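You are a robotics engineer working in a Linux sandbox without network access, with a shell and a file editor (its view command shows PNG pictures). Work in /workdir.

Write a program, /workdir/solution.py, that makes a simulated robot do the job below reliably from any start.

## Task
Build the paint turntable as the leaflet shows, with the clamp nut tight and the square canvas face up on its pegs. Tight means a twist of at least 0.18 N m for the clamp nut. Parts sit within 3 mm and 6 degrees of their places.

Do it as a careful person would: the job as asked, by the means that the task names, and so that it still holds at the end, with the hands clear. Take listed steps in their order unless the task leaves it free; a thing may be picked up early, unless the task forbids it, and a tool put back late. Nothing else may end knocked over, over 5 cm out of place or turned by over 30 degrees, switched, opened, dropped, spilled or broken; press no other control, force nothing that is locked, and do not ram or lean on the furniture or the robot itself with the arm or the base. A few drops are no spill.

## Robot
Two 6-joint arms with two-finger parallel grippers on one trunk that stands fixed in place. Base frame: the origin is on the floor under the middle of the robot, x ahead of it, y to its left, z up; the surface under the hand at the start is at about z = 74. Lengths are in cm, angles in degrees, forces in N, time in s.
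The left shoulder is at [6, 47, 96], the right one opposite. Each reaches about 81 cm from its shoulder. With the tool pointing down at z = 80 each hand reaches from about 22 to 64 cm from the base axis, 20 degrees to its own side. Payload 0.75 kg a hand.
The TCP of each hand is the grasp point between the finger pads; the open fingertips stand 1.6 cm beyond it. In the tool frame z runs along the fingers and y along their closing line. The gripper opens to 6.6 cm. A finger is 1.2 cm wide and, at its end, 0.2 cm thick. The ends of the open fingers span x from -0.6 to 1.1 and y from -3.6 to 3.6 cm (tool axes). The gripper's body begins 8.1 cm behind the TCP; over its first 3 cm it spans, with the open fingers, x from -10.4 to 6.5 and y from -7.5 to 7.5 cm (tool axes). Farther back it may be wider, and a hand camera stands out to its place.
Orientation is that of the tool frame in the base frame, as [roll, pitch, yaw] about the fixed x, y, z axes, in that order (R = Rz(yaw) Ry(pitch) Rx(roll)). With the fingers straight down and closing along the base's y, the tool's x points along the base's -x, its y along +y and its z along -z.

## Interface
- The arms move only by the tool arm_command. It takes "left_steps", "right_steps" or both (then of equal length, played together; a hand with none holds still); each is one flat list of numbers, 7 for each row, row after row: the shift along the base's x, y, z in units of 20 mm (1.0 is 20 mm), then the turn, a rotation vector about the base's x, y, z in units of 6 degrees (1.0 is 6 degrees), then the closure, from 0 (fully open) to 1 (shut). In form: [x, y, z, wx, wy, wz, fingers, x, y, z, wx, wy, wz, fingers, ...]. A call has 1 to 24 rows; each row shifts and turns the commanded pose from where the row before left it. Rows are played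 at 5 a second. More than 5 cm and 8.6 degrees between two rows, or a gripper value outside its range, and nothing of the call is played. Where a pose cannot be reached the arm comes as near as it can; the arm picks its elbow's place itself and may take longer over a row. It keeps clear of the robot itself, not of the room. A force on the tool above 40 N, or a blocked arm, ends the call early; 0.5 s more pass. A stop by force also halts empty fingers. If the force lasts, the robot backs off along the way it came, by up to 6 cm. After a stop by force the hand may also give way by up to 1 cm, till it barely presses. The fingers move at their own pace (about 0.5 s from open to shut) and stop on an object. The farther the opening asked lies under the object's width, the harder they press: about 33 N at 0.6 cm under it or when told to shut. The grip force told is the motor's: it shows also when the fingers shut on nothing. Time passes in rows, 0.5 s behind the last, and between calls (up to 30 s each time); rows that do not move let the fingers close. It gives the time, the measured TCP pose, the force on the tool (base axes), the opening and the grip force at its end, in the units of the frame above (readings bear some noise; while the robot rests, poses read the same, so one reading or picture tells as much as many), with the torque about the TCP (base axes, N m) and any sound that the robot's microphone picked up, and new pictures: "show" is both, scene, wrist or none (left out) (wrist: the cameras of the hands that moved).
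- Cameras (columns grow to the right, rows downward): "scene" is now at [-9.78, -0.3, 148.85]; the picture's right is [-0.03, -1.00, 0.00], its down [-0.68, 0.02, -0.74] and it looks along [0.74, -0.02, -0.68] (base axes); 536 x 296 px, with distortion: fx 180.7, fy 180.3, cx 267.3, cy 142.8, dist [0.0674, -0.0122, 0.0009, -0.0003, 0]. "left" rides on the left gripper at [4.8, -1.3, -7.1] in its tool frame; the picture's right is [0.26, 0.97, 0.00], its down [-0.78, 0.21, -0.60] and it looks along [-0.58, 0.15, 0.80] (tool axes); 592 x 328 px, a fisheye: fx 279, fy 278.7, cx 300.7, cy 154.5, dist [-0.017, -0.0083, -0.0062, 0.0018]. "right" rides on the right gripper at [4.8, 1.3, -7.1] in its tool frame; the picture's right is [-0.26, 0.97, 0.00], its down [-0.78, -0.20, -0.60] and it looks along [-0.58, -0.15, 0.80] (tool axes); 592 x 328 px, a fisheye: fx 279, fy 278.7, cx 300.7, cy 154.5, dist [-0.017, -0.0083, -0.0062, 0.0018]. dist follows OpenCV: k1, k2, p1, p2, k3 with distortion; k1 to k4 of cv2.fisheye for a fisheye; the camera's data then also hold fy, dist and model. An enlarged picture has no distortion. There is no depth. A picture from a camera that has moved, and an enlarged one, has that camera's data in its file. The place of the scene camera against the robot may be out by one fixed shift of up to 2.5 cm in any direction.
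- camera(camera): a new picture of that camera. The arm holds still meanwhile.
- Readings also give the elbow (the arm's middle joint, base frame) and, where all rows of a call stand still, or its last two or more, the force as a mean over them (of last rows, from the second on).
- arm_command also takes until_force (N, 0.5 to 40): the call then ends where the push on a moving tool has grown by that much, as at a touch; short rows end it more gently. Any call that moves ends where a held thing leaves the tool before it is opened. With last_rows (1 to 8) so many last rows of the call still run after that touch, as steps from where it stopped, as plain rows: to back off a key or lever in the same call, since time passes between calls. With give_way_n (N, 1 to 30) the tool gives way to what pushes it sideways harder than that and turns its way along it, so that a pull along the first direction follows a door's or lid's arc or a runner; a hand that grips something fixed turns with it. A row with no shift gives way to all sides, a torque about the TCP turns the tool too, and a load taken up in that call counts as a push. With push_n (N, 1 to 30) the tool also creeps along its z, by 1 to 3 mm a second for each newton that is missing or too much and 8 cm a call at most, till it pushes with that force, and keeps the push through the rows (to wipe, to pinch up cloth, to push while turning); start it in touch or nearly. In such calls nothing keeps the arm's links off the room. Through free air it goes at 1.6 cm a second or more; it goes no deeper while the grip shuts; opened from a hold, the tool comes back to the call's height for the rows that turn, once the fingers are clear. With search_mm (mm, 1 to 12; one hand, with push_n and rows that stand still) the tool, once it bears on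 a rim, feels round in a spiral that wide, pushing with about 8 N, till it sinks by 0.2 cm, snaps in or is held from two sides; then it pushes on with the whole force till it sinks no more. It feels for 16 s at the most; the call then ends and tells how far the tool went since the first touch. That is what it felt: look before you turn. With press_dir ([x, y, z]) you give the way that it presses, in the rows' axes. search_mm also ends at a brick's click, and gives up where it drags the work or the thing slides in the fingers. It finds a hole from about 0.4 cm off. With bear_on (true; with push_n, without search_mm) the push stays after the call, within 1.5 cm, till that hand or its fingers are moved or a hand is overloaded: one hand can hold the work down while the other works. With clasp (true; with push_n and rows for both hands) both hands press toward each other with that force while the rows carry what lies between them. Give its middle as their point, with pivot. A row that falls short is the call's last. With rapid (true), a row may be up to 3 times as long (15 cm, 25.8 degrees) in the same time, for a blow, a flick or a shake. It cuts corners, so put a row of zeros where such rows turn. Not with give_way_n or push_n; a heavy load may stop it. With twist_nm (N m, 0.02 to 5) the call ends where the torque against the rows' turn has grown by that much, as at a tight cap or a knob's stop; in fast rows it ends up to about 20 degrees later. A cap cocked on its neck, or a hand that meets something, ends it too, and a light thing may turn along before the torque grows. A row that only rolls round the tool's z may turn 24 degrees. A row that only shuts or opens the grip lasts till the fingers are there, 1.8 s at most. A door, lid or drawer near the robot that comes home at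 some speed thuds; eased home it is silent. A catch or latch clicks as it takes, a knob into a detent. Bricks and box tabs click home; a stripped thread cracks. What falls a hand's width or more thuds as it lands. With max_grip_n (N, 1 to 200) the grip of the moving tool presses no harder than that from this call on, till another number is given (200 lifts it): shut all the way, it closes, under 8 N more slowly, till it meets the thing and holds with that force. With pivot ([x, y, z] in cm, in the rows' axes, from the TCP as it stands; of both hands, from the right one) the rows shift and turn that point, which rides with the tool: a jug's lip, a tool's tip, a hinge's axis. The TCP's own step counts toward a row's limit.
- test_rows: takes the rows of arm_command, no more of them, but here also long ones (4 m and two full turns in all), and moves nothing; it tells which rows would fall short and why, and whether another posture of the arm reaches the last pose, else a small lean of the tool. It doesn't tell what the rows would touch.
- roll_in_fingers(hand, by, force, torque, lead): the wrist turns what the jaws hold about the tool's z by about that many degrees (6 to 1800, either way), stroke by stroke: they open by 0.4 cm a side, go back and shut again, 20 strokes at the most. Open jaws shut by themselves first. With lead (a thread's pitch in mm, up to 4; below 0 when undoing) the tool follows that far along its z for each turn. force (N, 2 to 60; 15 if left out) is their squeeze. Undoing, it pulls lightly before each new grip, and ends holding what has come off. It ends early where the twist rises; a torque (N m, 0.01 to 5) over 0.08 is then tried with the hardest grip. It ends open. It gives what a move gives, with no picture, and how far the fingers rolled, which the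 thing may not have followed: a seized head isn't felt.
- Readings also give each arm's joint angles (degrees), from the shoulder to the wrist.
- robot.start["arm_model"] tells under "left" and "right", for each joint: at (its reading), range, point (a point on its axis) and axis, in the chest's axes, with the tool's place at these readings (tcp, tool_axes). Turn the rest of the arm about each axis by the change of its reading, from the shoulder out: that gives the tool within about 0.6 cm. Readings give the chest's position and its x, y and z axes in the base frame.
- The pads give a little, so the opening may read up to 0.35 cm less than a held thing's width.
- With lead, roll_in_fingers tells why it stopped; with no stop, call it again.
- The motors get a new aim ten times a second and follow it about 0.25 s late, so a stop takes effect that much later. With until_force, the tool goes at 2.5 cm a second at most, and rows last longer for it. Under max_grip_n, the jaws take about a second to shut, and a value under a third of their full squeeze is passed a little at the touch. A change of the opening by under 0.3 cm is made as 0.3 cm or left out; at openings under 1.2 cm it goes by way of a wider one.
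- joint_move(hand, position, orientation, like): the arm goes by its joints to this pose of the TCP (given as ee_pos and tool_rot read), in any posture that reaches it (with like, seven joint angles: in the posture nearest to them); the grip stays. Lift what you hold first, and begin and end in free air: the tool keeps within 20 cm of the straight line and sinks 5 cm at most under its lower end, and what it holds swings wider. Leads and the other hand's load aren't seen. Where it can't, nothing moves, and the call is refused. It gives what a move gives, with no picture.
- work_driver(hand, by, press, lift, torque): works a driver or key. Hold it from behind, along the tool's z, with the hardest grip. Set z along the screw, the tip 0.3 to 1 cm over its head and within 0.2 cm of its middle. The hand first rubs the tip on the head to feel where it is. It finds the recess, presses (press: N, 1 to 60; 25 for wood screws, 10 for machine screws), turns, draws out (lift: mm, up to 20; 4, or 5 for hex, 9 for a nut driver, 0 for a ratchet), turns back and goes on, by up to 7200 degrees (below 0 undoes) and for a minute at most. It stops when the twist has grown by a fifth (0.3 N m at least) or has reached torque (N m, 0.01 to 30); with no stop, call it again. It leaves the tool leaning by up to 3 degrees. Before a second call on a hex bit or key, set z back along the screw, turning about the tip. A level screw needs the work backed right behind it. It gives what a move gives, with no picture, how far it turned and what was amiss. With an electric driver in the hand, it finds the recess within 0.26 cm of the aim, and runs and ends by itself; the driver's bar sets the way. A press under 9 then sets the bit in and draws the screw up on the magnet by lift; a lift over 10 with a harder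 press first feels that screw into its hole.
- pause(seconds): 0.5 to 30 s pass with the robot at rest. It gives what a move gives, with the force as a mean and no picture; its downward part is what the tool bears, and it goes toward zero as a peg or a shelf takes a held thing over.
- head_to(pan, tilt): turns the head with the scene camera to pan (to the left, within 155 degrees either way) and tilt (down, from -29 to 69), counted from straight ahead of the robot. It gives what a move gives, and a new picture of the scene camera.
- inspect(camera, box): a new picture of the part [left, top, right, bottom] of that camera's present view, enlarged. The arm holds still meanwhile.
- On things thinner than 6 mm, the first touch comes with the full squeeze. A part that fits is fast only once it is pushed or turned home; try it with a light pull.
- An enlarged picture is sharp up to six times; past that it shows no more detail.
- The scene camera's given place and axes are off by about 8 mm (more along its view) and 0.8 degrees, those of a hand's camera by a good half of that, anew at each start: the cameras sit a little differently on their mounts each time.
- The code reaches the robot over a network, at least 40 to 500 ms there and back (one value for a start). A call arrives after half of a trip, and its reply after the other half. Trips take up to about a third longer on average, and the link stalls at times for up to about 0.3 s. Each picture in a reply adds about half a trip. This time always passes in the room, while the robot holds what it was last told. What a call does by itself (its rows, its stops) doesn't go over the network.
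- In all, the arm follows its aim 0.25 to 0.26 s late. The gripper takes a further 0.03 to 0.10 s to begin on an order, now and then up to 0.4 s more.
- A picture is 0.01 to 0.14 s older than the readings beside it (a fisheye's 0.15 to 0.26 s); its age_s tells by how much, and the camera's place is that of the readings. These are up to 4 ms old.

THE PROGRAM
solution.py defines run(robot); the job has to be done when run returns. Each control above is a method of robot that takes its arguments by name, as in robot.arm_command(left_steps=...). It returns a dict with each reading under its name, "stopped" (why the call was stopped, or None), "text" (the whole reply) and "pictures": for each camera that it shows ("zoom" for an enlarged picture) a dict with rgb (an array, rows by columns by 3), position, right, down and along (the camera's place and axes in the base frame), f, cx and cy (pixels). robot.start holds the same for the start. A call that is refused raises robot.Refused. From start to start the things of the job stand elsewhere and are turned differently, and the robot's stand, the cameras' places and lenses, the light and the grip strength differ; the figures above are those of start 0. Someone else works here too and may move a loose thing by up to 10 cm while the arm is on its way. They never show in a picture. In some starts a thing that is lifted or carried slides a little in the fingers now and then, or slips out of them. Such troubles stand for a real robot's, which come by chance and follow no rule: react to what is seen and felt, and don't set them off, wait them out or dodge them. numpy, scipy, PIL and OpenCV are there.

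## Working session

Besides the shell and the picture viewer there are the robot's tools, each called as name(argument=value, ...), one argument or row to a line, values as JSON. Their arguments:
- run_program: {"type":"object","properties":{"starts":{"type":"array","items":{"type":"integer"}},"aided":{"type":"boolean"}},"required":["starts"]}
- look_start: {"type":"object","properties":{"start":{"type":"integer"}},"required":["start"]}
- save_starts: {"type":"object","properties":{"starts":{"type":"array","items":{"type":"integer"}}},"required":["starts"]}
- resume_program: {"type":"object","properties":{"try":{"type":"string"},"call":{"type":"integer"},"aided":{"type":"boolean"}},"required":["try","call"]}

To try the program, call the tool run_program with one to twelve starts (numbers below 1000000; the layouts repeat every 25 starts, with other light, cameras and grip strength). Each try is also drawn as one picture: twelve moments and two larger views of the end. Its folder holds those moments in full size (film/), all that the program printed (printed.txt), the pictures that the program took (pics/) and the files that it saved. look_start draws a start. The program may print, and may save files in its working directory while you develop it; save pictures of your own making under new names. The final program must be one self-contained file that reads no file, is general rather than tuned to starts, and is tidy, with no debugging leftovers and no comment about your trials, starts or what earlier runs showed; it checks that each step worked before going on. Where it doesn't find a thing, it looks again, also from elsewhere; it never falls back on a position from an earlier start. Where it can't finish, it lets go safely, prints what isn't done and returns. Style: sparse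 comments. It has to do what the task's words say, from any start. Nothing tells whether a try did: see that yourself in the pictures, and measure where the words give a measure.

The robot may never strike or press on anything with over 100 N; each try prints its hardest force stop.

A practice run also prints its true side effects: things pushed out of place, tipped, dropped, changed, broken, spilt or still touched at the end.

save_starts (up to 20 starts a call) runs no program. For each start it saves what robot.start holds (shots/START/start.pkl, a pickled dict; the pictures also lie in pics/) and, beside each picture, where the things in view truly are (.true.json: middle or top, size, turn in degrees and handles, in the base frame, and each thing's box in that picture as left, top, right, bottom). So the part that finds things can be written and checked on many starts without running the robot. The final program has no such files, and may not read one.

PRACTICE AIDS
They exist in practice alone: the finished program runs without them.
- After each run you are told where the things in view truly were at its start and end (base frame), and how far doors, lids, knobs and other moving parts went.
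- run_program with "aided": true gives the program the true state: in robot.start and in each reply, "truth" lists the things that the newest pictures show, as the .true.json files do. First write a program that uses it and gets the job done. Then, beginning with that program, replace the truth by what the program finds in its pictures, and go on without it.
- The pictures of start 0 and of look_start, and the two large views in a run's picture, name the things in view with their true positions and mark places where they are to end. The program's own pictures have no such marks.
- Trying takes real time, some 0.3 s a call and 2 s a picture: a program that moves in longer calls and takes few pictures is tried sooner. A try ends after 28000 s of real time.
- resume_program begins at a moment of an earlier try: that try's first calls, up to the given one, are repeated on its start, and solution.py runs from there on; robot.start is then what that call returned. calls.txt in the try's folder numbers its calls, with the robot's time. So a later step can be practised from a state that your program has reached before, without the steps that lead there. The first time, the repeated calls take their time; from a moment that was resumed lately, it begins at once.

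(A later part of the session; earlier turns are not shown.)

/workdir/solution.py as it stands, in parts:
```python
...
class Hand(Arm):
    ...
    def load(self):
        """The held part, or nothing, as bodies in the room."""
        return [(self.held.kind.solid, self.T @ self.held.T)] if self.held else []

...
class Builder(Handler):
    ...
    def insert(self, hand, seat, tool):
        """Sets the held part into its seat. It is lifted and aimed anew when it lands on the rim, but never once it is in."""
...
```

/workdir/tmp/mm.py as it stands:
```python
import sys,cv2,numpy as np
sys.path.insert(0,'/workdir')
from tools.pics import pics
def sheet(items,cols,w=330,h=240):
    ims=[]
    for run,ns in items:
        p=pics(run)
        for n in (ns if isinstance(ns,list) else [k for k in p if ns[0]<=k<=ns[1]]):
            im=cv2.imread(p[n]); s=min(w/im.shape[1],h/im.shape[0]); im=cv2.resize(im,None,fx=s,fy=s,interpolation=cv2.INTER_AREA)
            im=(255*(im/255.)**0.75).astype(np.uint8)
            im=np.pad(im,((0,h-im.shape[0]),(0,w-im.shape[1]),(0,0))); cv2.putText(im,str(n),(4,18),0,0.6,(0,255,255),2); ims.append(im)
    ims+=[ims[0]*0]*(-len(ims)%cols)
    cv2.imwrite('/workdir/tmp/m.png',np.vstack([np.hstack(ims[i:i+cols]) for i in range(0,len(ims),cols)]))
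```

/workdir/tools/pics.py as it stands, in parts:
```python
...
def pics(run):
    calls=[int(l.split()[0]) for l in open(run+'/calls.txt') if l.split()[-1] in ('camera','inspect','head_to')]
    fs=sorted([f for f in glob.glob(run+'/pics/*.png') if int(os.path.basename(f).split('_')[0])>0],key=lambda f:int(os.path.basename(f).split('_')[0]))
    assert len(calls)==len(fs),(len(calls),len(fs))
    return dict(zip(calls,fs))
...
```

```bash
cd /workdir; grep -n "\] \* \|) \* kind\|\* (thing.kind\|\* (kind" solution.py | grep -v "np\.\|DEG" | cut -c1-170; grep -n "self.long" solution.py; cat src/j_nut.py; cat src/k_panels.py
```

```text
178:        b = (way[:, :2] * points[:, :2]).sum(1)
204:        crease = (planes[:, None, :3] * planes[beside, :3]).sum(2) < 0.99
519:            xy = P[..., :2] * (t * (1 + s * (k[0] + s * (k[1] + s * (k[2] + s * k[3])))) / r)[..., None]
555:        self.normal = along[:, ::-1] * [1, -1]
562:        line = self.uv[:, None] + self.normal[:, None] * ticks[:, None]
688:        ways = [ray / ray[2] * (z - T[2, 3]) for z in (TABLE, BOARD, BOARD + PLATE)]
770:        cells = self.cells(apply(T, kind.middle + 0.75 * (kind.cloud - kind.middle)))
862:    return pose(shoulder + upper @ UPPER + fore[:, 2] * FOREARM + tool[:, 2] * HAND, tool)
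866:    wrist = T[:3, 3] - T[:3, 2] * HAND - shoulder
881:    centres = [shoulder, shoulder, elbow(shoulder, q)] + [apply(T, -HAND * EZ)] * 3
1005:        self.play(aims + aims[-1:] * 2 + [self.led(path[-1], 0)])
1052:        self.play([self.aim] * 3)
1209:        return [(thing.kind.solid, thing.T) for thing in self.on_rotor] + [(SQUARE_MODEL, pose())] * (len(self.on_rotor) == 1)
1412:        self.ghosts += [thing] * (not thing.kind.long)
1464:            fit = self.fit_on_rotor([view], kind, poses, lattice(0.12, *[0.9 if tilt else 4.5] * 2, 0))
1472:            T = Fit([view], solid, T, [0.3] * 3 + [0.02] * 3, (8, 4), screen=screen).T
1481:            fits = [Fit([view], kind.solid, T, [0.2] * 3 + [0.005] * 3, (6, 4), screen=screen) for view in views]
1502:        self.things += [thing] * bool(thing.score > 0.13)
1560:            low, spare, free = self.room(hand, postures, shape, floors * (not up), built + [(kind.solid, T)] * (not up), self.lying(without))
1581:                self.blunders += [tool] * kind.long
1707:        fit = max((Fit([view], BASE, T, [0.4] * 3 + [0.008] * 3, (6, 3, 3), self.anchor, screen) for T in starts), key=lambda f: f.score)
1709:        return views + [view] * bool(fit.score > 0.4)
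1740:            return shifted(tool, EZ * min(height, entry) + arc / arc[2] * max(height - entry, 0))
1828:                    steep = 3 * ramp(upright, 0.8, 0.65) * (kind in ARMS) + 5 * ramp(upright, 0.44, 0.28) * (kind is PEG)
1869:        for grasps in END_GRASPS * (thing.kind is PEG):
1952:        self.things += [thing] * bool(thing.score > 0.38)
2041:        out = unit(seat.T[:3, 3] * [1, 1, 0])
2080:            drifts.append(-hand.error(tool, hand.held.T[:3, 3], 1)[:3] * [1, 1, 0] - aside)
409:        self.long = self.radius > 5
414:        headings = np.arange(0, 180, 5) if self.long else np.arange(0, 360, 20)
415:        self.rests = [turn(EZ * a * DEG) @ turn(EX * tilt * DEG) for tilt in rests for a in (headings if tilt or self.long else [0])]
# ---------------------------------------------------------------- the clamp nut

QUARTER = np.pi / 2
PITCH, TIGHT = 0.125, 0.29
PUSHER, CRANK_LEVEL, CRANK_RADIUS, CRANK_RISE = np.array([0.2, 0, 0.3]), 5.9, 7.2, 3.3
SWEPT_MODEL = Solid([Round(HUB_SEAT + FLANGE, HUB_SEAT + FLANGE + ARM_HEIGHT, ARM_HALF + 0.2)])
Push = collections.namedtuple("Push", "home lean swivel roll end")


class Fitter(Builder):

    def sight_part(self, hand, seat, highest):
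        """A part as it hangs at its seat, and how high."""
        kind, place = seat.kind, self.place_of(seat)
        part = lattice(2.5, 2.5, 2.5, 0) + kind.middle if kind.long else kind.solid.bounds.corners * 1.2
        wide, near = hand.look(), hand.look(np.vstack([apply(shifted(place, EZ * z), part) for z in (-0.5, highest)]))
        self.check_base(hand, [wide])
        if self.on_rotor:
            self.check_rotor(hand, [wide, near], 20 * DEG)
        place, views = self.place_of(seat), [wide, near] if kind.long else [near]
        screen = Group(self.rotor_bodies() + [(HAND_MODEL, self.other(hand).T)])
        shifts = np.array([EZ * z for z in np.arange(-0.1, highest, 0.05)])
        starts = [place] + search(near, kind.solid, [place], shifts, int(near.f[0] / 150) + 1, 3, screen)
        sigma = play(place, place, [0.03, 0.03, 1.0, 0.05, 0.05, 0.03])
        fit = max((Fit(views, kind.solid, T, sigma, (int(near.f[0] / 100) + 4, 4), place, screen) for T in starts), key=lambda f: f.score)
        self.last_view = near  #dev
        return Thing(kind, fit.T, fit.score, True), fit.T[2, 3] - place[2, 3]

    def crank_pose(self, push, angle, rise=0.0, out=0.0):
        """The pusher at an angle round the spindle; it leans the more the farther that is from its shoulder."""
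        lean = push.lean + 0.6 * push.lean * (1 - np.cos(angle - push.home))
        R = tool_axes(push.home + np.pi + push.swivel, lean) @ about_z(push.roll)
        return pose(apply(self.anchor, (CRANK_LEVEL + rise) * EZ) + (CRANK_RADIUS + out) * flat(angle) - R @ PUSHER, R)

    def crankings(self, holder, hand, nut):
        """Ways for one hand to hold the nut while the other pushes the arms round: cost, grip and push."""
        still, grips, pushes = self.standing() + self.lying(), [], []
        for G, S in itertools.product(NUT.grasps[-4:], NUT.turns):
            joints = [holder.joints(shifted(nut @ S @ G, way)) for way in (0 * EZ, 4 * EZ)]
            strain = max(holder.strain(q) for q in joints)
            if strain < 1 and self.room(holder, joints, holder.shape(4.4), still + [(SWEPT_MODEL, self.base)])[0].min() > 0.05:
                grips.append((2 * strain, nut @ S @ G))
        home, shape = heading(hand.shoulder - self.base[:3, 3]), hand.shape(0.0)
        for lean, swivel, roll, end in itertools.product(range(20, 51, 5), (-25, -10, 0, 10, 25), (0, -90, 90, -130, 130), (25, 45, 60, 75)):
            push = Push(home, lean * DEG, swivel * DEG, roll * DEG, home + end * DEG)
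            joints = [hand.joints(self.crank_pose(push, push.end - a * DEG, rise)) for a in range(0, 121, 30) for rise in (0, CRANK_RISE)]
            strain = max(hand.strain(q) for q in joints)
            if strain < 1:
                pushes.append((2 * strain + max(70 + swivel - end, 0) / 50, push, joints))
        for cost, push, joints in sorted(pushes, key=first)[:150]:
            points = hand.sweep(joints, shape)
            if clearance(points, still).min() > 0.5:
                for more, grip in sorted(grips, key=first)[:24]:
                    spare = clearance(points, holder.bodies(grip, 4.4)).min()
                    if spare > 0.5:
                        yield cost + more + 3 * ramp(spare, 3.5, 0.5), grip, push

    def start_stroke(self, hand, push):
        """The way down behind the next arm, the angle at which it ends, and by how much the stroke turns that arm."""
        bare, arm = hand.shape(0.0) * [1, 1, 1, 0], heading((self.base @ self.rotor)[:3, 0])
        q = hand.joints(self.crank_pose(push, push.end))
        lag = next((a for a in np.arange(40, 4, -2) * DEG if self.room(hand, [q], bare, self.rotor_bodies(push.end + a - arm))[0][0] < 0), 0.2)
        by = (push.end + lag - arm - 20 * DEG) % QUARTER + 20 * DEG
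        angle = push.end + lag - by - 38 * DEG
        way = [self.crank_pose(push, angle, rise) for rise in (CRANK_RISE, CRANK_RISE, 0)]
        if np.linalg.norm(apply(hand.T, PUSHER) - self.base[:3, 3]) > 18:
            self.travel(hand, way[0])
        return way, angle, by

    def way_back(self, push, angle):
        return [self.crank_pose(push, angle - a * DEG, rise) for a, rise in ((0, 0), (8, 0), (12, CRANK_RISE), (50, CRANK_RISE))]

    def quick_stroke(self, hand, push):
        way, angle, by = self.start_stroke(hand, push)
        arc = [self.crank_pose(push, a) for a in np.linspace(angle, push.end, int((push.end - angle) / (16 * DEG)) + 2)[1:]]
        hand.go(*way, *arc, *self.way_back(push, push.end), step=2.6)
        self.rotor = self.rotor @ spin(by)

    def gentle_stroke(self, hand, push):
        """A stroke that ends when the nut is tight. Returns the greatest twist that the holding hand felt."""
        holder, (way, angle, by) = self.other(hand), self.start_stroke(hand, push)
        trim, twist, most = np.zeros(2), 0.0, 0.0
        while angle < push.end and most < TIGHT:
            angle = min(angle + (9 if twist > 0.1 else 22) * DEG, push.end)
            hand.go(*way, self.crank_pose(push, angle, *trim), step=2.0, free=False)
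            way, at = [], apply(hand.T, PUSHER) - self.anchor[:3, 3]
            trim = np.clip(trim + 0.7 * np.array([CRANK_LEVEL - at[2], CRANK_RADIUS - np.hypot(*at[:2])]), -0.8, 0.8)
            twist = hand.reply[holder.name + "_wrist_torque"][2]
            if twist > 0.2:
                twist = np.mean([self.robot.pause(seconds=0.5)[holder.name + "_wrist_torque"][2] for _ in range(3)])
            most = max(most, twist)
            print('   push %.0f lag %.0f z %.2f r %.2f twist %.2f' % ((push.end - angle) / DEG, wrap(angle - heading(at)) / DEG, at[2], np.hypot(*at[:2]), twist))  #dev
        short = wrap(push.end - heading(at))
        hand.go(*self.way_back(push, push.end - short - 6 * DEG), step=2.6)
        self.rotor = self.rotor @ spin(by - short)
        self.check_rotor(holder, [holder.look()], 45 * DEG)
        return most

    def tighten(self):
        """Holds the nut still and cranks the arms round under it."""
        for holder in self.right, self.left:
            hand = self.other(holder)
            options = list(self.crankings(holder, hand, self.place_of(NUT_SEAT)))
            if options:
                break
        else:
            raise Trouble("the hands cannot share the room at the nut")
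        _, grip, push = min(options, key=first)
        print(holder.name, np.degrees(push) - [0, 0, 0, 0, push.home / DEG])  #dev
        reach = pose(grip[:3, 3] - self.place_of(NUT_SEAT)[:3, 3], grip[:3, :3])
        self.park(hand)
        holder.closure, hand.closure = 1 - 4.5 / OPENING, 1.0
        self.travel(holder, shifted(grip, EZ + 5 * retreat(grip)))
        self.sight_rotor(holder, QUARTER)
        heights, twist = [], 0.0
        while twist < TIGHT:
            nut, height = self.sight_part(holder, NUT_SEAT, 1.2)
            heights.append(height)
            if nut.score < 0.2 or len(heights) > 4 and heights[-5] - height < 0.1:
                break
            grip = shifted(reach, self.place_of(NUT_SEAT)[:3, 3] + EZ * (height - 0.08))
            holder.settle(grip, 0.1, free=False)
            holder.fingers(0)
            quick = int(np.clip((height - 0.14) / (PITCH / 4), 0, 7))
            for _ in range(quick):
                self.quick_stroke(hand, push)
            for _ in range(3 * (not quick)):
                if twist < TIGHT:
                    twist = max(twist, self.gentle_stroke(hand, push))
            print('crank', heights[-1], quick, twist, self.robot.n)  #dev
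            holder.fingers(4.5)
        holder.go(shifted(holder.T, 4.5 * retreat(grip)), step=1.5)
        self.park(hand)
        self.sight_rotor(holder, QUARTER)
        if twist < TIGHT - 0.04 or self.sight_part(holder, NUT_SEAT, 1.2)[1] > 0.2:
            raise Trouble("the clamp nut does not get tight")


# ---------------------------------------------------------------- canvas and walls

CANVAS_LEVEL, CREEP = FLANGE + ARM_HEIGHT - PIN + SHOULDER, 0.21


def canvas_seat(side, tilt):
    """The canvas on its pegs, hinged up about the two that lie across from the given side."""
    hinge = spin((side + 0.5) * QUARTER) @ pose([-5.65, 0, CANVAS_LEVEL])
    return Seat(CANVAS, hinge @ pose(R=about_y(-tilt)) @ pose([5.65, 0, 0]), [1.1], 0.5, 0.2)


def wall_seat(side, tilt=0.0):
    """A wall in its slots, or standing in their mouths with its top leaning inward."""
    if not tilt:
        return Seat(WALL, spin(side * QUARTER) @ pose([0, SLOT, PLATE]), [2.8], 2.2, 0.2, turning=False)
    leaning = spin(side * QUARTER) @ pose([0, SLOT, POST - 0.22], turn(EX * tilt))
    return Seat(WALL, leaning, [0.3], -1, -0.05, turning=False, mouth=(0.22, 0.3, 0.45))


CANVAS_SEAT = canvas_seat(0, 0.0)


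class Finisher(Fitter):

    def sight_built(self, views, seat, highest):
        """A part as it lies at its seat in pictures from afar."""
        kind, place = seat.kind, self.place_of(seat)
        screen = Group([body for body in self.fixed_bodies() + self.rotor_bodies() + self.lying()
                        if body[0] is not kind.solid or np.linalg.norm(body[1][:3, 3] - place[:3, 3]) > 1])
        pitched = [place @ pose(R=about_y(a * DEG)) for a in ((0, -3, 3, -6, 6) if kind is WALL else (0,))]
        starts = [place] + search(views[0], kind.solid, pitched, lattice(0.15, 0, 0, highest / 2) + EZ * highest / 2, 2, 3, screen)
        slack = {WALL: (0.15, 0.04, 0.001), CANVAS: (0.3, 0.3, 0.05), PEG: (0.15, 0.15, 0.05)}[kind]
        sigma = play(place, place, [*slack[:2], 0.6, 0.04, 0.05, slack[2]])
        fit = max((Fit(views, kind.solid, T, sigma, (5, 3), place, screen) for T in starts), key=lambda f: f.score)
        self.last_view, self.last_wide = views[0], views[-1]  #dev
        return Thing(kind, fit.T, fit.score, True)

    def canvas_miss(self):
        """The shift and turn by which the canvas misses its place, or None if it is not there."""
        canvas = self.sight_built(self.witnesses(), CANVAS_SEAT, 1.2)
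        return offset(canvas.T, self.place_of(CANVAS_SEAT)) if canvas.score > 0.4 else None

    def canvas_lies(self):
        """Whether the canvas lies right. One that lies askew on its pegs is noted, to be taken again."""
        self.things = [thing for thing in self.things if not thing.stray]
        miss = self.canvas_miss()
        if miss is None:
            return False
        if np.hypot(*miss[:2]) < 0.27 and np.hypot(*miss[3:5]) < 2.5 * DEG:
            self.on_rotor.append(Thing(CANVAS, CANVAS_SEAT.T))
            return True
        self.things.append(Thing(CANVAS, shifted(self.place_of(self.leg.seat), miss[:3]), stray=True))
        return False

    def lay_canvas(self):
        """Lays the canvas on its pegs. It shifts as the fingers open, so they take it again till it lies in the middle."""
        if self.leg and not self.leg.hand.held and self.canvas_lies():
            return
        self.rotor = pose(EZ * HUB_SEAT) @ spin(heading(self.rotor[:3, 0]))
        leg = self.fetch([canvas_seat(side, 9 * DEG) for side in range(4)])
        hand, seat, bias = leg.hand, leg.seat, 0.06 * EY
        self.insert(hand, seat, leg.tool)
        for tries_left in range(5, -1, -1):
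            held, goal = hand.held, shifted(self.place_of(seat), bias + seat.rest * EZ)
            hand.settle(self.aimed(hand, goal), 0.07, held.T[:3, 3], (1, 1, 0.7) + CANVAS.lever, 4, False)
            hand.held = None
            for gap in (2.6, 3.8, 5.2, OPENING):
                hand.fingers(gap)
            above = hand.T
            hand.go(shifted(above, -0.4 * EZ))
            miss = self.canvas_miss()
            if miss is None or np.hypot(*miss[:2]) < 0.16 and np.hypot(*miss[3:5]) < 2 * DEG or not tries_left:
                break
            bias = np.clip(bias - 0.8 * miss[:3] * [1, 1, 0], -0.3, 0.3)
            hand.go(above, free=False)
            hand.fingers(0, SOFT_GRIP)
            hand.fingers(0)
            hand.held = held
            self.aim(hand, seat)
        hand.held = held
        self.let_go(hand, OPENING)
        self.things.append(Thing(CANVAS, self.place_of(CANVAS_SEAT), stray=True))
        self.park(hand)
        if not self.canvas_lies():
            raise Trouble("the canvas does not lie right on its pegs")

    def canvas_creep(self):
        """How far off the middle the canvas lies on its pegs."""
        view, place = self.witness(), self.place_of(CANVAS_SEAT)
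        sigma = play(place, place, [0.3, 0.3, 0.01, 0.001, 0.001, 0.05])
        fit = Fit([view], CANVAS.solid, place, sigma, (5, 3), place, Group(self.fixed_bodies()))
        print('creep', fit.T[:3, 3] - place[:3, 3], '%.2f' % fit.score, truth_of(self, 'square canvas'))  #dev
        if fit.score < 0.35:
            raise Trouble("the canvas is not to be seen on its pegs")
        return fit.T[:3, 3] - place[:3, 3]

    def ease_canvas(self, miss):
        """Pushes the canvas toward the middle with shut fingers, from the left or the right."""
        place = self.place_of(CANVAS_SEAT)
        hand = self.left if miss[1] > 0 else self.right
        out = max(np.vstack([place[:3, :2].T, -place[:3, :2].T]), key=lambda way: way[1] * hand.side)
        edge = apply(place, EZ * (CANVAS_HEIGHT - 0.7)) + out * (CANVAS_HALF + miss @ out)
        for lean in range(0, 50, 3):
            R = tool_axes(heading(edge - hand.shoulder), lean * DEG)
            tools = [pose(edge + out * gap - R @ FINGERTIP, R) for gap in np.arange(1.3, -0.3, -0.11)]
            joints = [hand.joints(T) for T in (shifted(tools[0], 6 * EZ), tools[0], tools[-1])]
            if max(map(hand.strain, joints)) < 0.9 and self.room(hand, joints, hand.shape(0.0), self.standing())[0].min() > 0.1:
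                break
        else:
            return
        self.park(self.other(hand))
        hand.fingers(0)
        self.travel(hand, shifted(tools[0], 6 * EZ))
        hand.go(tools[0], step=1.5)
        for tool in tools:
            if self.canvas_creep() @ out < 0.07:
                break
            hand.settle(tool, 0.07, FINGERTIP, (1, 1, 0.4, 1, 1, 1), 2, False)
        hand.go(shifted(hand.T, 0.7 * out), shifted(tools[0], 6 * EZ), step=1.5)
        self.park(hand)

    def centre_canvas(self):
        self.park(self.right)
        miss = self.canvas_creep()
        if np.linalg.norm(miss) > CREEP and abs(miss[1]) > CREEP / 2.5:
            self.ease_canvas(miss)
            miss = self.canvas_creep()
        if np.linalg.norm(miss) > 0.28:
            raise Trouble("the canvas stays off the middle")

    def right_wall(self, hand, side):
        """Opens the fingers to a fork and pushes a leaning wall upright, so that it slides down its slots."""
        foot, gap = self.base @ wall_seat(side, 1e-6).T, 1.8
        wall = hand.T @ hand.held.T
        tilt, inward = angle_between(wall[:3, 2], foot[:3, 2]), -np.sign(hand.T[:3, 1] @ foot[:3, 1])
        tip = FINGERTIP + EY * inward * gap / 2
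        axis, start = foot[:3, 0], apply(hand.T, FINGERTIP + EY * inward * 0.15)
        for extra in (0, 0.25, 0.5, 0.75, 1.0):
            way = []
            for angle in np.linspace(0, tilt, 9):
                R = turn(axis * angle * extra) @ hand.T[:3, :3]
                way.append(pose(foot[:3, 3] + turn(-axis * angle) @ (start - foot[:3, 3]) - R @ tip, R))
            if hand.strain(hand.joints(way[-1])) < 0.8:
                break
        print('righting', np.degrees(tilt), extra, hand.strain(hand.joints(way[-1])))  #dev
        hand.held = None
        hand.fingers(gap)
        hand.go(*way, step=1.0, free=False)
        hand.go(shifted(hand.T, retreat(hand.T) * 4.5), step=1.5, free=False)

    def wall_stands(self, side):
        """Whether a wall is down in its slots. One that hangs in them is noted, to be taken again."""
        seat, self.things = wall_seat(side), [thing for thing in self.things if not thing.stray]
        views = self.witnesses()
        wall = self.sight_built(views, seat, 3.0)
        if wall.score < 0.5:
            wall = self.sight_built(views[:1], seat, 3.0)
            if wall.score < 0.75:
                return False
        if (apply(inv(self.place_of(seat)) @ wall.T, WALL.feet)[:, 2] < 0.45).all():
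            self.on_base.append(Thing(WALL, seat.T))
            return True
        self.things.append(wall)
        return False

    def stand_wall(self, side):
        if self.leg and not self.leg.hand.held and self.wall_stands(side):
            return
        leg = self.fetch([wall_seat(side, tilt * DEG) for tilt in (0, 10, 15, 20, 25, 30)])
        self.insert(leg.hand, leg.seat, leg.tool)
        self.right_wall(leg.hand, side) if leg.seat.T[2, 2] < 0.999 else self.let_go(leg.hand)
        if not self.wall_stands(side):
            raise Trouble("the wall does not stand in its slots")
```

View /workdir/runs/086_start347/film.png

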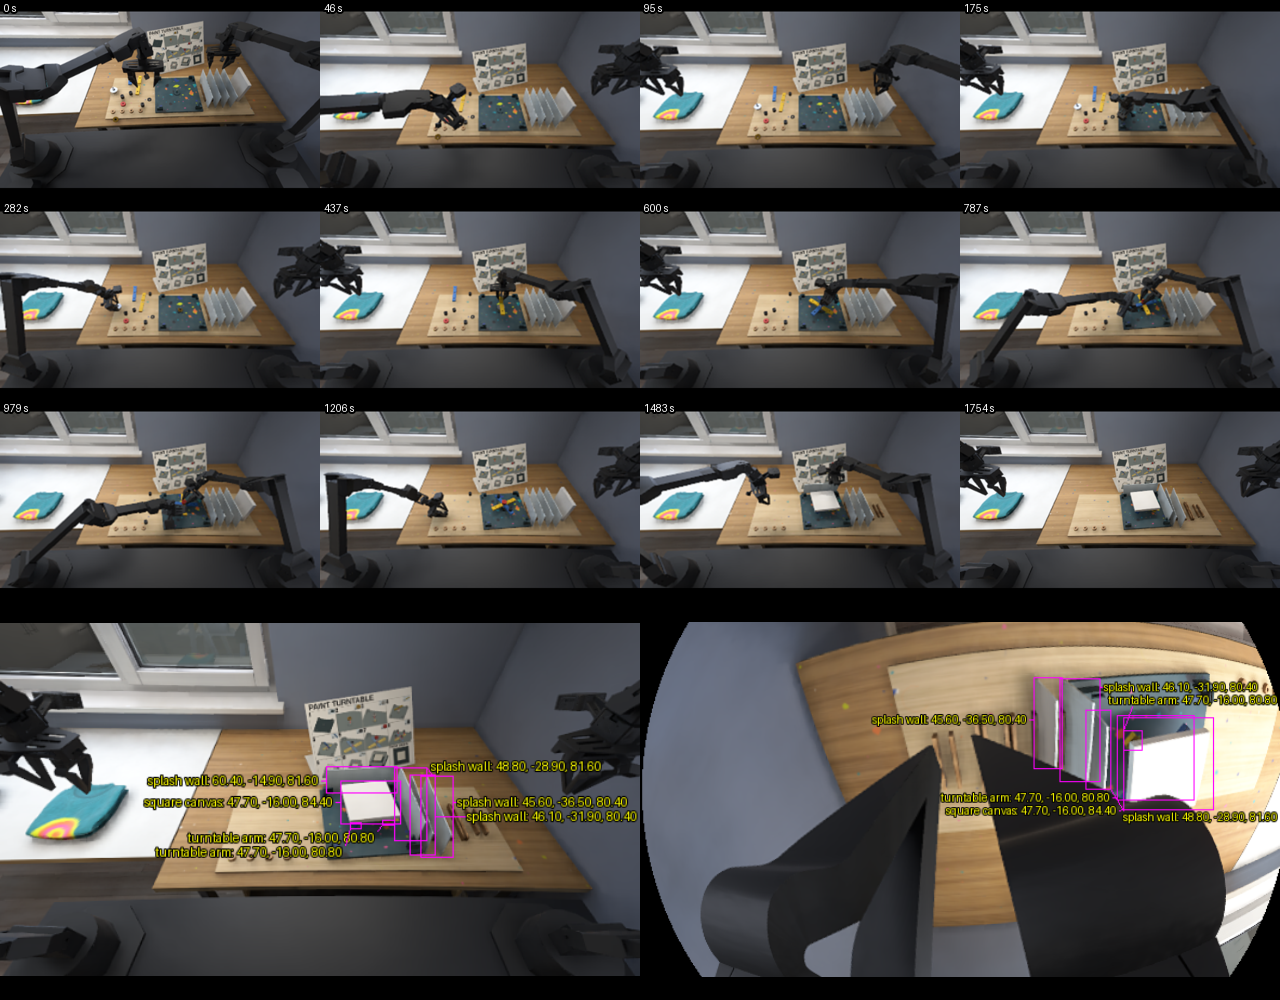

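```bash
cd /workdir; cat src/l_job.py; ls runs/086_start347; tail -n 150 runs/086_start347/calls.txt | cut -c1-110 | awk '{printf "%s | ", $0} NR%3==0{print ""}' | head -60
```

```text
# ---------------------------------------------------------------- the job

class Job(Finisher):

    def set_up(self):
        self.find_station()
        self.calibrate()
        self.align_head()
        self.survey()

    def is_home(self, hand, seat, sure):
        """Whether a loose part is seen in its seat. One that hangs above it is noted, to be taken again."""
        part, height = self.sight_part(hand, seat, seat.entry + 0.3)
        home = height < (seat.safe + 0.1 if seat.kind in (BEARING, NUT) else 0.3)
        if part.score > max(seat.kind.clarity, 0.42) and not home:
            self.things.append(part)
        return part.score > sure and home

    def install(self, seats):
        """Puts a loose part into one of the seats, unless an earlier try left it there, and checks that it stays."""
        leg, kind = self.leg, seats[0].kind
        if leg:
            self.hover(leg.hand, apply(self.place_of(leg.seat), EZ * (leg.seat.entry + 2)))
        if not (leg and self.is_home(leg.hand, leg.seat, max(kind.clarity, 0.42) if self.found(kind) else 0.85 * kind.clarity + 0.05)):
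            leg = self.fetch(seats)
            self.insert(leg.hand, leg.seat, leg.tool)
            self.let_go(leg.hand)
            if not self.is_home(leg.hand, leg.seat, kind.clarity):
                raise Trouble(f"the {kind.name} did not stay in its place")
        self.things = [thing for thing in self.things if thing.kind is not kind or kind.count > 1]
        return leg.seat

    def press_bearing(self):
        """Presses the bearing down its spindle with both fingertips, as upright as the reach allows."""
        options = []
        for hand, lean in itertools.product(self.hands, range(0, 41, 2)):
            R = tool_axes(heading(self.base[:3, 3] - hand.shoulder), lean * DEG)
            tip = np.array([0.2 + 0.5 * min(lean / 6, 1), 0, FINGERTIP[2]])
            strain = max(hand.strain(hand.joints(pose(apply(self.base, z * EZ) - R @ tip, R))) for z in (2.5, 8.5))
            if strain < 0.95:
                options.append((lean / 10 + strain, hand, R, tip))
        _, hand, R, tip = min(options, key=first)
        self.park(self.other(hand))
        hand.closure = 0.0
        self.travel(hand, pose(apply(self.base, 9 * EZ) - R @ tip, R))
        for _ in range(4):
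            bearing, height = self.sight_part(hand, BEARING_SEAT, 3.0)
            if bearing.score < 0.25:
                raise Trouble("the bearing is not on its spindle")
            if height < 0.12:
                self.on_base.append(Thing(BEARING, BEARING_SEAT.T))
                return
            top = apply(self.base, EZ * HUB_SEAT) + 0.08 * flat(heading(self.base[:3, 3] - hand.shoulder)) * (R[2, 2] > -0.99)
            hand.fingers(2.0)
            hand.settle(pose(top + EZ * (height + 0.5) - R @ tip, R), 0.08, tip)
            self.press(hand, R, tip, top, 30)
            hand.go(pose(apply(self.base, 9 * EZ) - R @ tip, R), step=1.5, free=False)
            hand.fingers(OPENING)
        raise Trouble("the bearing does not go down")

    def fit_bearing(self):
        self.install([BEARING_SEAT])
        self.press_bearing()

    def fit_hub(self):
        if self.wanted(HUB):
            self.install([HUB_PLACE])
            self.on_rotor.append(Thing(HUB, pose()))
            self.sight_rotor(self.leg.hand, QUARTER)

    def fit_yellow(self):
        seat = self.install(YELLOW_SEATS)
        self.rotor = self.rotor @ spin(heading(seat.T[:3, 0]))
        self.on_rotor.append(Thing(YELLOW, YELLOW_SEATS[0].T))

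    def fit(self, seat):
        self.install([seat])
        self.on_rotor.append(Thing(seat.kind, seat.T))

    def fit_nut(self):
        self.install([NUT_SEAT])
        self.tighten()
        self.on_rotor.append(Thing(NUT, NUT_SEAT.T))

    def empty_holes(self):
        return [seat for seat in PEG_SEATS
                if not any(thing.kind is PEG and np.linalg.norm(thing.T[:3, 3] - seat.T[:3, 3]) < 1 for thing in self.on_rotor)]

    def count_pegs(self):
        self.park()
        views = [self.witness()]
        seen = [seat for seat in PEG_SEATS for peg in [self.sight_built(views, seat, 0.9)]
                if peg.score > 0.5 and peg.T[2, 3] < self.place_of(seat)[2, 3] + 0.6]
        self.on_rotor = [thing for thing in self.on_rotor if thing.kind is not PEG] + [Thing(PEG, seat.T) for seat in seen]

    def fit_pegs(self):
        while self.empty_holes():
            self.leg = None
            seat = self.install(self.empty_holes())
            self.on_rotor.append(Thing(PEG, seat.T))
        self.turn_to(45 * DEG, 3 * DEG, np.pi)
        self.count_pegs()
        if self.empty_holes():
            raise Trouble("a peg has left its hole")

    def free_hands(self):
        """Draws the hands back. They set down a loose part, but keep hold of a wall or the canvas."""
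        for hand in self.hands:
            hand.rest()
            if hand.held and not hand.gripping():
                hand.held = None
            if hand.held:
                self.lift(hand, 4.5)
                if hand.held.kind in LOOSE:
                    self.leg = None
                    self.set_aside(hand)
            elif hand.T[2, 3] < BOARD + 18:
                hand.fingers(min(hand.gap + 1, OPENING))
                hand.go(shifted(hand.T, retreat(hand.T) * 4.5), step=1.5, free=False)

    def recover(self):
        """Frees the hands and looks anew at all that may have changed."""
        self.free_hands()
        self.park()
        self.witness()
        if self.on_rotor:
            hand = self.nearer(self.base[:3, 3])
            self.hover(hand, apply(self.base, 8 * EZ), 9)
            self.sight_rotor(hand, QUARTER)
        if not self.wanted(NUT):
            self.count_pegs()
        self.survey()

    def persist(self, step, recover):
        """Does a step, and after a setback tries it again."""
        for attempt in range(9):
            try:
                if attempt:
                    recover()
                step()
                self.leg, self.most_strain = None, 1.0
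                return True
            except Exception as trouble:
                print("Setback:", trouble)
                if not isinstance(trouble, Trouble): import traceback; traceback.print_exc(file=sys.stdout)  #dev
        return False

    def steps(self):
        """For each step what is amiss without it, how it is done, and how the robot recovers from a setback in it."""
        loose = [("the thrust bearing is not pressed home", self.fit_bearing),
                 ("the hub is not fitted", self.fit_hub),
                 ("the yellow arm is not fitted", self.fit_yellow),
                 ("the blue arm is not fitted", lambda: self.fit(BLUE_SEAT)),
                 ("the washer is not fitted", lambda: self.fit(WASHER_SEAT)),
                 ("the clamp nut is not tight", self.fit_nut),
                 ("the pegs are not all in", self.fit_pegs)]
        panels = [("the canvas is not on its pegs", self.lay_canvas),
                  ("the far wall is not in", lambda: self.stand_wall(3)),
                  ("the right wall is not in", lambda: self.stand_wall(2)),
                  ("the left wall is not in", lambda: self.stand_wall(0)),
                  ("the near wall is not in", lambda: self.stand_wall(1)),
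                  ("the canvas is not in the middle", self.centre_canvas)]
        return [(*step, self.recover) for step in loose] + [(*step, self.free_hands) for step in panels]

    def review(self):
        """What of the finished work is no longer in its place."""
        views = self.witnesses()
        seats = [("the canvas", CANVAS_SEAT)] + [("a wall", wall_seat(side)) for side in range(4)]

        def stays(seat, some):
            part = self.sight_built(some, seat, 1.5)
            return part.score > 0.4 and np.linalg.norm(offset(part.T, self.place_of(seat))[:3]) < 0.5

        return [f"{name} has left its place" for name, seat in seats if not (stays(seat, views) or stays(seat, views[:1]))]

    def withdraw(self):
        """Puts back what is still held and parks the hands."""
        self.free_hands()
        if self.right.held:
            self.put_down(self.right, self.leg.thing.T, self.leg.thing.T @ self.leg.G)
        self.park()


def run(robot):
    job = Job(robot)
    steps = job.steps()
    if job.persist(job.set_up, job.free_hands):
        while steps and job.persist(*steps[0][1:]):
            steps.pop(0)
    undone = [step[0] for step in steps]
    if not undone:
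        job.persist(lambda: undone.extend(job.review()), job.free_hands)
    if not job.persist(job.withdraw, job.free_hands):
        undone.append("the hands are not clear")
    print("Not done: " + "; ".join(undone) + "." if undone else "The turntable is built.")
calls.txt
film
film.png
pics
printed.txt
solution.py
866 1549.6 s camera | 867 1551.3 s arm_command | 868 1551.4 s camera | 
869 1553.2 s arm_command | 870 1554.6 s arm_command | 871 1556.8 s arm_command | 
872 1558.0 s arm_command | 873 1559.8 s arm_command | 874 1559.9 s camera | 
875 1565.5 s arm_command | 876 1566.5 s arm_command | 877 1566.6 s inspect | 
878 1567.2 s inspect | 879 1569.3 s arm_command | 880 1569.4 s inspect | 
881 1570.0 s inspect | 882 1571.9 s arm_command | 883 1573.3 s arm_command | 
884 1574.8 s arm_command | 885 1576.2 s arm_command | 886 1577.6 s arm_command | 
887 1579.0 s arm_command | 888 1580.4 s arm_command | 889 1581.8 s arm_command | 
890 1583.2 s arm_command | 891 1584.6 s arm_command | 892 1584.7 s inspect | 
893 1585.4 s inspect | 894 1587.7 s arm_command | 895 1587.8 s inspect | 
896 1588.3 s inspect | 897 1590.3 s arm_command | 898 1591.9 s arm_command | 
899 1593.3 s arm_command | 900 1594.8 s arm_command | 901 1596.2 s arm_command | 
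902 1597.8 s arm_command | 903 1599.2 s arm_command | 904 1600.5 s arm_command | 
905 1602.0 s arm_command | 906 1602.0 s inspect | 907 1602.5 s inspect | 
908 1604.7 s arm_command | 909 1606.1 s arm_command | 910 1607.5 s arm_command | 
911 1607.6 s inspect | 912 1608.2 s inspect | 913 1610.4 s arm_command | 
914 1611.8 s arm_command | 915 1613.2 s arm_command | 916 1614.6 s arm_command | 
917 1616.0 s arm_command | 918 1617.4 s arm_command | 919 1618.8 s arm_command | 
920 1620.4 s arm_command | 921 1621.8 s arm_command | 922 1623.2 s arm_command | 
923 1623.3 s inspect | 924 1623.9 s inspect | 925 1626.0 s arm_command | 
926 1627.4 s arm_command | 927 1628.8 s arm_command | 928 1630.3 s arm_command | 
929 1631.7 s arm_command | 930 1633.1 s arm_command | 931 1634.5 s arm_command | 
932 1634.6 s inspect | 933 1635.0 s inspect | 934 1637.1 s arm_command | 
935 1638.7 s arm_command | 936 1640.3 s arm_command | 937 1641.9 s arm_command | 
938 1643.3 s arm_command | 939 1644.7 s arm_command | 940 1646.1 s arm_command | 
941 1647.5 s arm_command | 942 1648.9 s arm_command | 943 1649.0 s inspect | 
944 1649.6 s inspect | 945 1651.3 s pause | 946 1652.4 s pause | 
947 1654.2 s arm_command | 948 1655.3 s pause | 949 1656.4 s pause | 
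950 1658.2 s arm_command | 951 1659.3 s pause | 952 1660.4 s pause | 
953 1662.2 s arm_command | 954 1663.3 s pause | 955 1664.4 s pause | 
956 1666.3 s arm_command | 957 1667.4 s pause | 958 1668.5 s pause | 
959 1670.4 s arm_command | 960 1671.5 s pause | 961 1672.6 s pause | 
962 1674.4 s arm_command | 963 1675.5 s pause | 964 1676.6 s pause | 
965 1677.8 s arm_command | 966 1678.9 s pause | 967 1680.0 s pause | 
968 1681.0 s arm_command | 969 1682.1 s pause | 970 1683.2 s pause | 
971 1685.0 s arm_command | 972 1686.2 s pause | 973 1687.3 s pause | 
974 1689.1 s arm_command | 975 1690.2 s pause | 976 1691.3 s pause | 
977 1693.1 s arm_command | 978 1694.3 s pause | 979 1695.4 s pause | 
980 1696.6 s arm_command | 981 1697.7 s pause | 982 1698.8 s pause | 
983 1700.6 s arm_command | 984 1701.9 s pause | 985 1703.0 s pause | 
986 1705.0 s arm_command | 987 1706.1 s pause | 988 1707.2 s pause | 
989 1708.6 s arm_command | 990 1709.9 s pause | 991 1711.0 s pause | 
992 1713.1 s arm_command | 993 1714.2 s pause | 994 1715.3 s pause | 
995 1717.3 s arm_command | 996 1722.3 s arm_command | 997 1722.4 s camera | 
998 1724.8 s arm_command | 999 1725.9 s pause | 1000 1727.0 s pause | 
1001 1728.8 s arm_command | 1002 1729.9 s pause | 1003 1731.0 s pause | 
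1004 1732.8 s arm_command | 1005 1736.2 s arm_command | 1006 1736.3 s camera | 
1007 1738.5 s arm_command | 1008 1739.9 s arm_command | 1009 1741.3 s arm_command | 
1010 1742.7 s arm_command | 1011 1744.1 s arm_command | 1012 1745.5 s arm_command | 
1013 1747.5 s arm_command | 1014 1750.9 s arm_command | 1015 1754.0 s arm_command | 
```

```bash
cd /workdir; grep -n "except" solution.py; sed -n 1570,1584p solution.py; cat > tmp/c4.py <<'EOF'
import sys; sys.path.insert(0,'tmp')
from mm import *
import json, numpy as np
def head(run):
    p=pics(run); out=[]
    for n in sorted(p):
        j=json.load(open(p[n][:-4]+'.json'))
        if j['position'][2]>135 and p[n].endswith('zoom.png'): out.append(n)
    return out
for run in ('086_start347','086_start333','086_start326'):
    t={int(l.split()[0]):float(l.split()[1]) for l in open('runs/%s/calls.txt'%run) if l.split() and l.split()[0].isdigit()}
    print(run,[(n,int(t.get(n,0))) for n in head('runs/'+run) if n>300])
t=[l.split() for l in open('runs/086_start347/calls.txt')]
print([(l[0],l[1]) for l in t if l[-1]=='pause' and int(l[0])<860])
EOF
timeout 60 python - < tmp/c4.py
```

```text
1092:        """A picture, enlarged round given points if any. The fingers are blanked out, except in its copy `whole`."""
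1444:            except Trouble:
2610:            except Exception as trouble:
        for distance, scope in ((7.0, 3.0), (2.5, 1.2), (2.5, 1.2)):
            options = [(*self.ways(hand, kind, thing.T, opening, [G], thing, steady=scope < 2), opening) for opening in (1.2, 2.0)]
            cost, (tool,), opening = min(options, key=lambda option: option[0][0] - 0.3 * option[2])
            if np.isinf(cost[0]):
                return False
            hand.closure = 1 - min(hand.span + opening, OPENING) / OPENING
            self.travel(hand, shifted(tool, retreat(tool, kind) * distance))
            before, wide = thing.T, hand.look() if scope > 2 or kind.long else None
            near = wide if kind.long else hand.look(thing.middle + lattice(1, 1, 1, 0) * (scope + kind.radius + 1))
            if not (self.spot(near, thing, scope) or self.spot(wide or hand.look(), thing, 13)):
                self.forget(thing)
                self.blunders += [tool] * kind.long
                raise Trouble(f"the {kind.name} is not where it was")
            shift, tilt = np.linalg.norm(thing.T[:3, 3] - before[:3, 3]), angle_between(thing.T[:3, 2], before[:3, 2])
            if shift > 3 or tilt > 0.41 + 0.3 * (scope < 2):
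086_start347 [(470, 826), (471, 827), (475, 839), (476, 840), (477, 841), (478, 843), (752, 1375), (766, 1405), (771, 1410), (779, 1420), (790, 1434), (797, 1452), (812, 1476), (819, 1485), (824, 1491), (829, 1498), (841, 1518), (845, 1522), (855, 1535), (863, 1545), (877, 1566), (880, 1569), (892, 1584), (895, 1587), (906, 1602), (911, 1607), (923, 1623), (932, 1634), (943, 1649)]
086_start333 [(625, 1093), (639, 1126), (643, 1130), (652, 1141), (663, 1155), (670, 1173), (684, 1195), (693, 1206), (698, 1211), (706, 1223), (718, 1243), (721, 1245), (731, 1258), (742, 1272), (755, 1291), (759, 1295), (770, 1309), (777, 1320), (791, 1343), (797, 1350), (815, 1374), (825, 1386), (828, 1392), (829, 1393)]
086_start326 [(385, 716), (389, 727), (390, 729), (391, 730), (392, 731), (423, 781), (427, 792), (428, 794), (429, 795), (430, 796), (435, 808), (436, 809), (437, 810), (438, 812), (439, 813), (440, 813), (441, 814), (442, 815), (468, 866), (472, 877), (473, 879), (474, 880), (475, 881), (480, 892), (481, 893), (482, 894), (483, 896), (484, 896), (485, 897), (486, 898), (487, 899), (878, 1714), (893, 1750), (896, 1753), (904, 1764), (915, 1780), (922, 1799), (934, 1822), (939, 1828), (951, 1846), (957, 1856), (970, 1879), (974, 1884), (989, 1906), (997, 1918), (1010, 1942), (1019, 1955), (1028, 1968), (1037, 1981), (1050, 2000), (1058, 2011), (1066, 2023), (1075, 2036), (1082, 2045), (1091, 2058), (1099, 2070), (1105, 2078), (1113, 2089), (1122, 2102), (1129, 2112), (1138, 2125), (1145, 2134), (1148, 2138), (1161, 2157), (1170, 2170), (1177, 2180), (1183, 2188), (1194, 2205), (1200, 2213), (1206, 2221), (1211, 2228), (1224, 2247), (1229, 2256), (1242, 2279), (1246, 2284), (1256, 2299), (1264, 2311), (1267, 2317), (1268, 2317)]
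[('10', '20.1'), ('13', '22.7'), ('16', '25.4'), ('31', '62.4'), ('34', '65.0'), ('37', '67.7'), ('465', '817.5'), ('466', '818.5'), ('559', '1024.9'), ('560', '1026.0'), ('561', '1027.1'), ('563', '1029.8'), ('564', '1030.9'), ('565', '1032.0'), ('567', '1034.7'), ('568', '1035.8'), ('569', '1036.9')]
```

```bash
cd /workdir; sed -n 1436,1448p solution.py; cat > tmp/c5.py <<'EOF'
import sys; sys.path.insert(0,'tmp')
from mm import *
p=pics('runs/086_start347'); print([n for n in sorted(p) if 400<n<600])
for l in open('runs/086_start347/calls.txt'):
    w=l.split()
    if w and w[0].isdigit() and 425<int(w[0])<470: print(w[0],w[1],w[-1][:3],end=' | ')
p6=pics('runs/086_start326'); print([n for n in sorted(p6) if 495<n<600])
near=lambda p,n: min(p,key=lambda m:abs(m-n))
sheet([('runs/086_start347',[near(p,n) for n in (430,450,462,470,500,575)]),('runs/086_start333',[625]),('runs/086_start326',[878,near(p6,560)])],3,480,290)
EOF
timeout 60 python - < tmp/c5.py
```

```text
        """Looks all over the table for a missing part, first from the head and then from the hands."""
        self.survey((-48, -18, 12, 42))
        for x, y in ((-14, 44), (-14, 24), (6, 44), (6, 24), (-10, 4), (8, 4), (-12, -16), (8, -16), (-14, -42), (6, -42)):
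            if self.found(kind):
                return
            hand, centre = self.left if y > 0 else self.right, apply(self.ground.board, [x, y, 0])
            try:
                self.hover(hand, centre, 19)
            except Trouble:
                continue
            view = hand.look()
            self.things += sort_out([thing for thing in self.loose_in(view, centre, np.array([14, 14]), [kind])
                                     if thing.score > 0.3 and not mistaken(thing, self.things, view)], self.wanted, view)
[403, 405, 406, 410, 411, 426, 427, 430, 431, 433, 434, 435, 448, 449, 460, 461, 464, 470, 471, 473, 475, 476, 477, 478, 480, 481, 483, 484, 485, 499, 500, 509, 510, 520, 527, 534, 536, 537, 546, 554, 571, 576, 577, 578, 580, 581, 583, 591, 594, 595, 598, 599]
426 704.0 cam | 427 704.2 ins | 428 706.6 arm | 429 708.6 arm | 430 708.7 cam | 431 708.9 ins | 432 723.1 arm | 433 723.2 cam | 434 724.3 cam | 435 724.4 ins | 436 727.1 arm | 437 728.5 arm | 438 730.0 arm | 439 735.2 arm | 440 739.8 arm | 441 744.4 arm | 442 749.1 arm | 443 753.7 arm | 444 758.3 arm | 445 762.9 arm | 446 767.6 arm | 447 769.0 arm | 448 769.1 cam | 449 769.2 ins | 450 771.6 arm | 451 773.0 arm | 452 777.6 arm | 453 782.2 arm | 454 786.8 arm | 455 791.5 arm | 456 796.1 arm | 457 800.7 arm | 458 805.4 arm | 459 806.8 arm | 460 806.9 cam | 461 807.0 ins | 462 809.8 arm | 463 815.3 arm | 464 815.4 cam | 465 817.5 pau | 466 818.5 pau | 467 819.9 arm | 468 821.9 arm | 469 826.8 arm | [497, 499, 502, 504, 506, 508, 510, 511, 513, 514, 516, 521, 523, 524, 527, 528, 540, 541, 544, 545, 548, 549, 551, 557, 560, 561, 563, 564, 566, 567, 570, 571, 575, 576, 577, 596, 597]
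```

View /workdir/tmp/m.png

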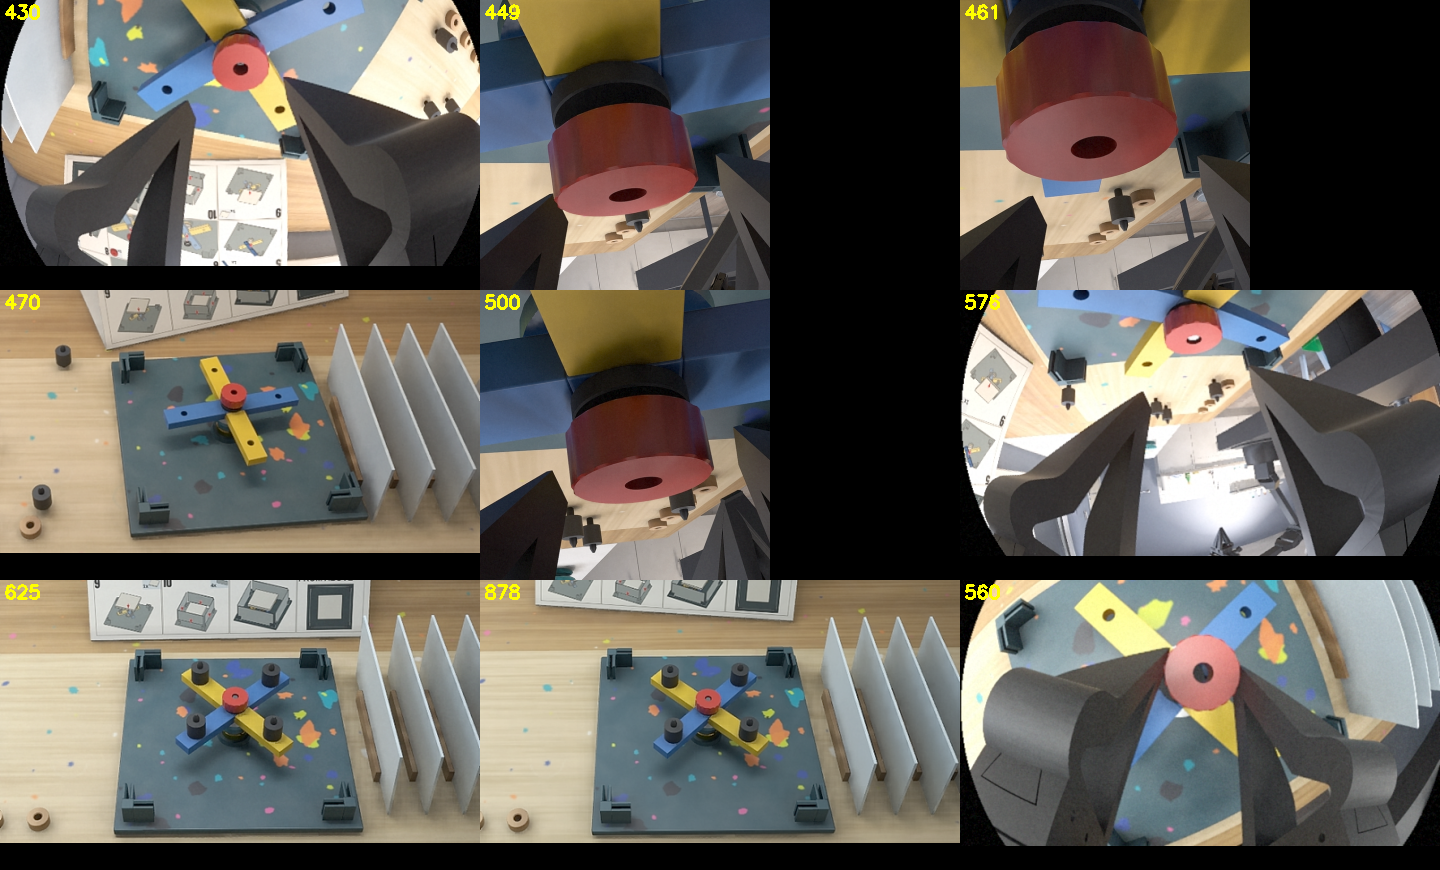

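```bash
cd /workdir; cat > tmp/c6.py <<'EOF'
import sys; sys.path.insert(0,'tmp')
from mm import *
import json
p=pics('runs/086_start347')
for n in (433,434,448,460,464,483,484,499,509,520,527,534,536,546,554,571):
    j=json.load(open(p[n][:-4]+'.json')); print(n,[round(x,2) for x in j['position']],[round(x,2) for x in j['along']])
p6=pics('runs/086_start326'); z=[n for n in sorted(p6) if 596<n<700 and p6[n].endswith('zoom.png')]; print(z)
sheet([('runs/086_start347',[434,448,460,464,499,509]),('runs/086_start326',z[1:4])],3,480,290)
EOF
timeout 60 python - < tmp/c6.py; grep -n "def gripping" -A6 solution.py; grep -n "^NUT = \|^NUT_MODEL\|NUT.grasps" solution.py
```

```text
433 [51.79, -23.99, 91.27] [-0.47, 0.86, -0.2]
434 [51.79, -23.98, 91.28] [-0.47, 0.86, -0.2]
448 [50.23, -21.99, 86.66] [-0.47, 0.86, -0.19]
460 [50.99, -21.73, 87.21] [-0.47, 0.86, -0.2]
464 [52.03, -23.4, 91.1] [-0.48, 0.86, -0.2]
483 [52.68, -26.45, 91.29] [-0.39, 0.9, -0.2]
484 [52.69, -26.44, 91.31] [-0.39, 0.9, -0.2]
499 [51.26, -24.16, 86.61] [-0.39, 0.9, -0.21]
509 [51.36, -24.18, 86.61] [-0.39, 0.9, -0.2]
520 [51.29, -24.26, 86.19] [-0.39, 0.9, -0.21]
527 [51.28, -24.26, 86.19] [-0.39, 0.9, -0.21]
534 [51.29, -24.26, 86.2] [-0.39, 0.9, -0.21]
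536 [51.25, -24.3, 86.23] [-0.38, 0.9, -0.21]
546 [51.26, -24.31, 86.23] [-0.39, 0.9, -0.21]
554 [51.26, -24.31, 86.22] [-0.39, 0.9, -0.21]
571 [51.26, -24.24, 86.29] [-0.39, 0.9, -0.21]
[597, 611, 620, 649, 694, 698]
1160:    def gripping(self):
1161-        give = 1.0 if self.held and self.held.kind is WASHER else 0.5
1162-        return max(self.span - give, 0.08) < self.gap < self.span + 0.9
1163-
1164-
1165-# ---------------------------------------------------------------- the workplace
1166-
342:NUT_MODEL = Solid([Round(0, 1.3, 1.572, 1.572, 0.43, 0.01)], [circle(EZ * z, 0.43, 0.04) for z in (0, 1.3)], 0.07)
434:NUT = Kind("clamp nut", NUT_MODEL, 3.2, [grasp(lean, 0, 1.3, 0.25) for lean in LEANS], "red")
2198:        for G, S in itertools.product(NUT.grasps[-4:], NUT.turns):
```

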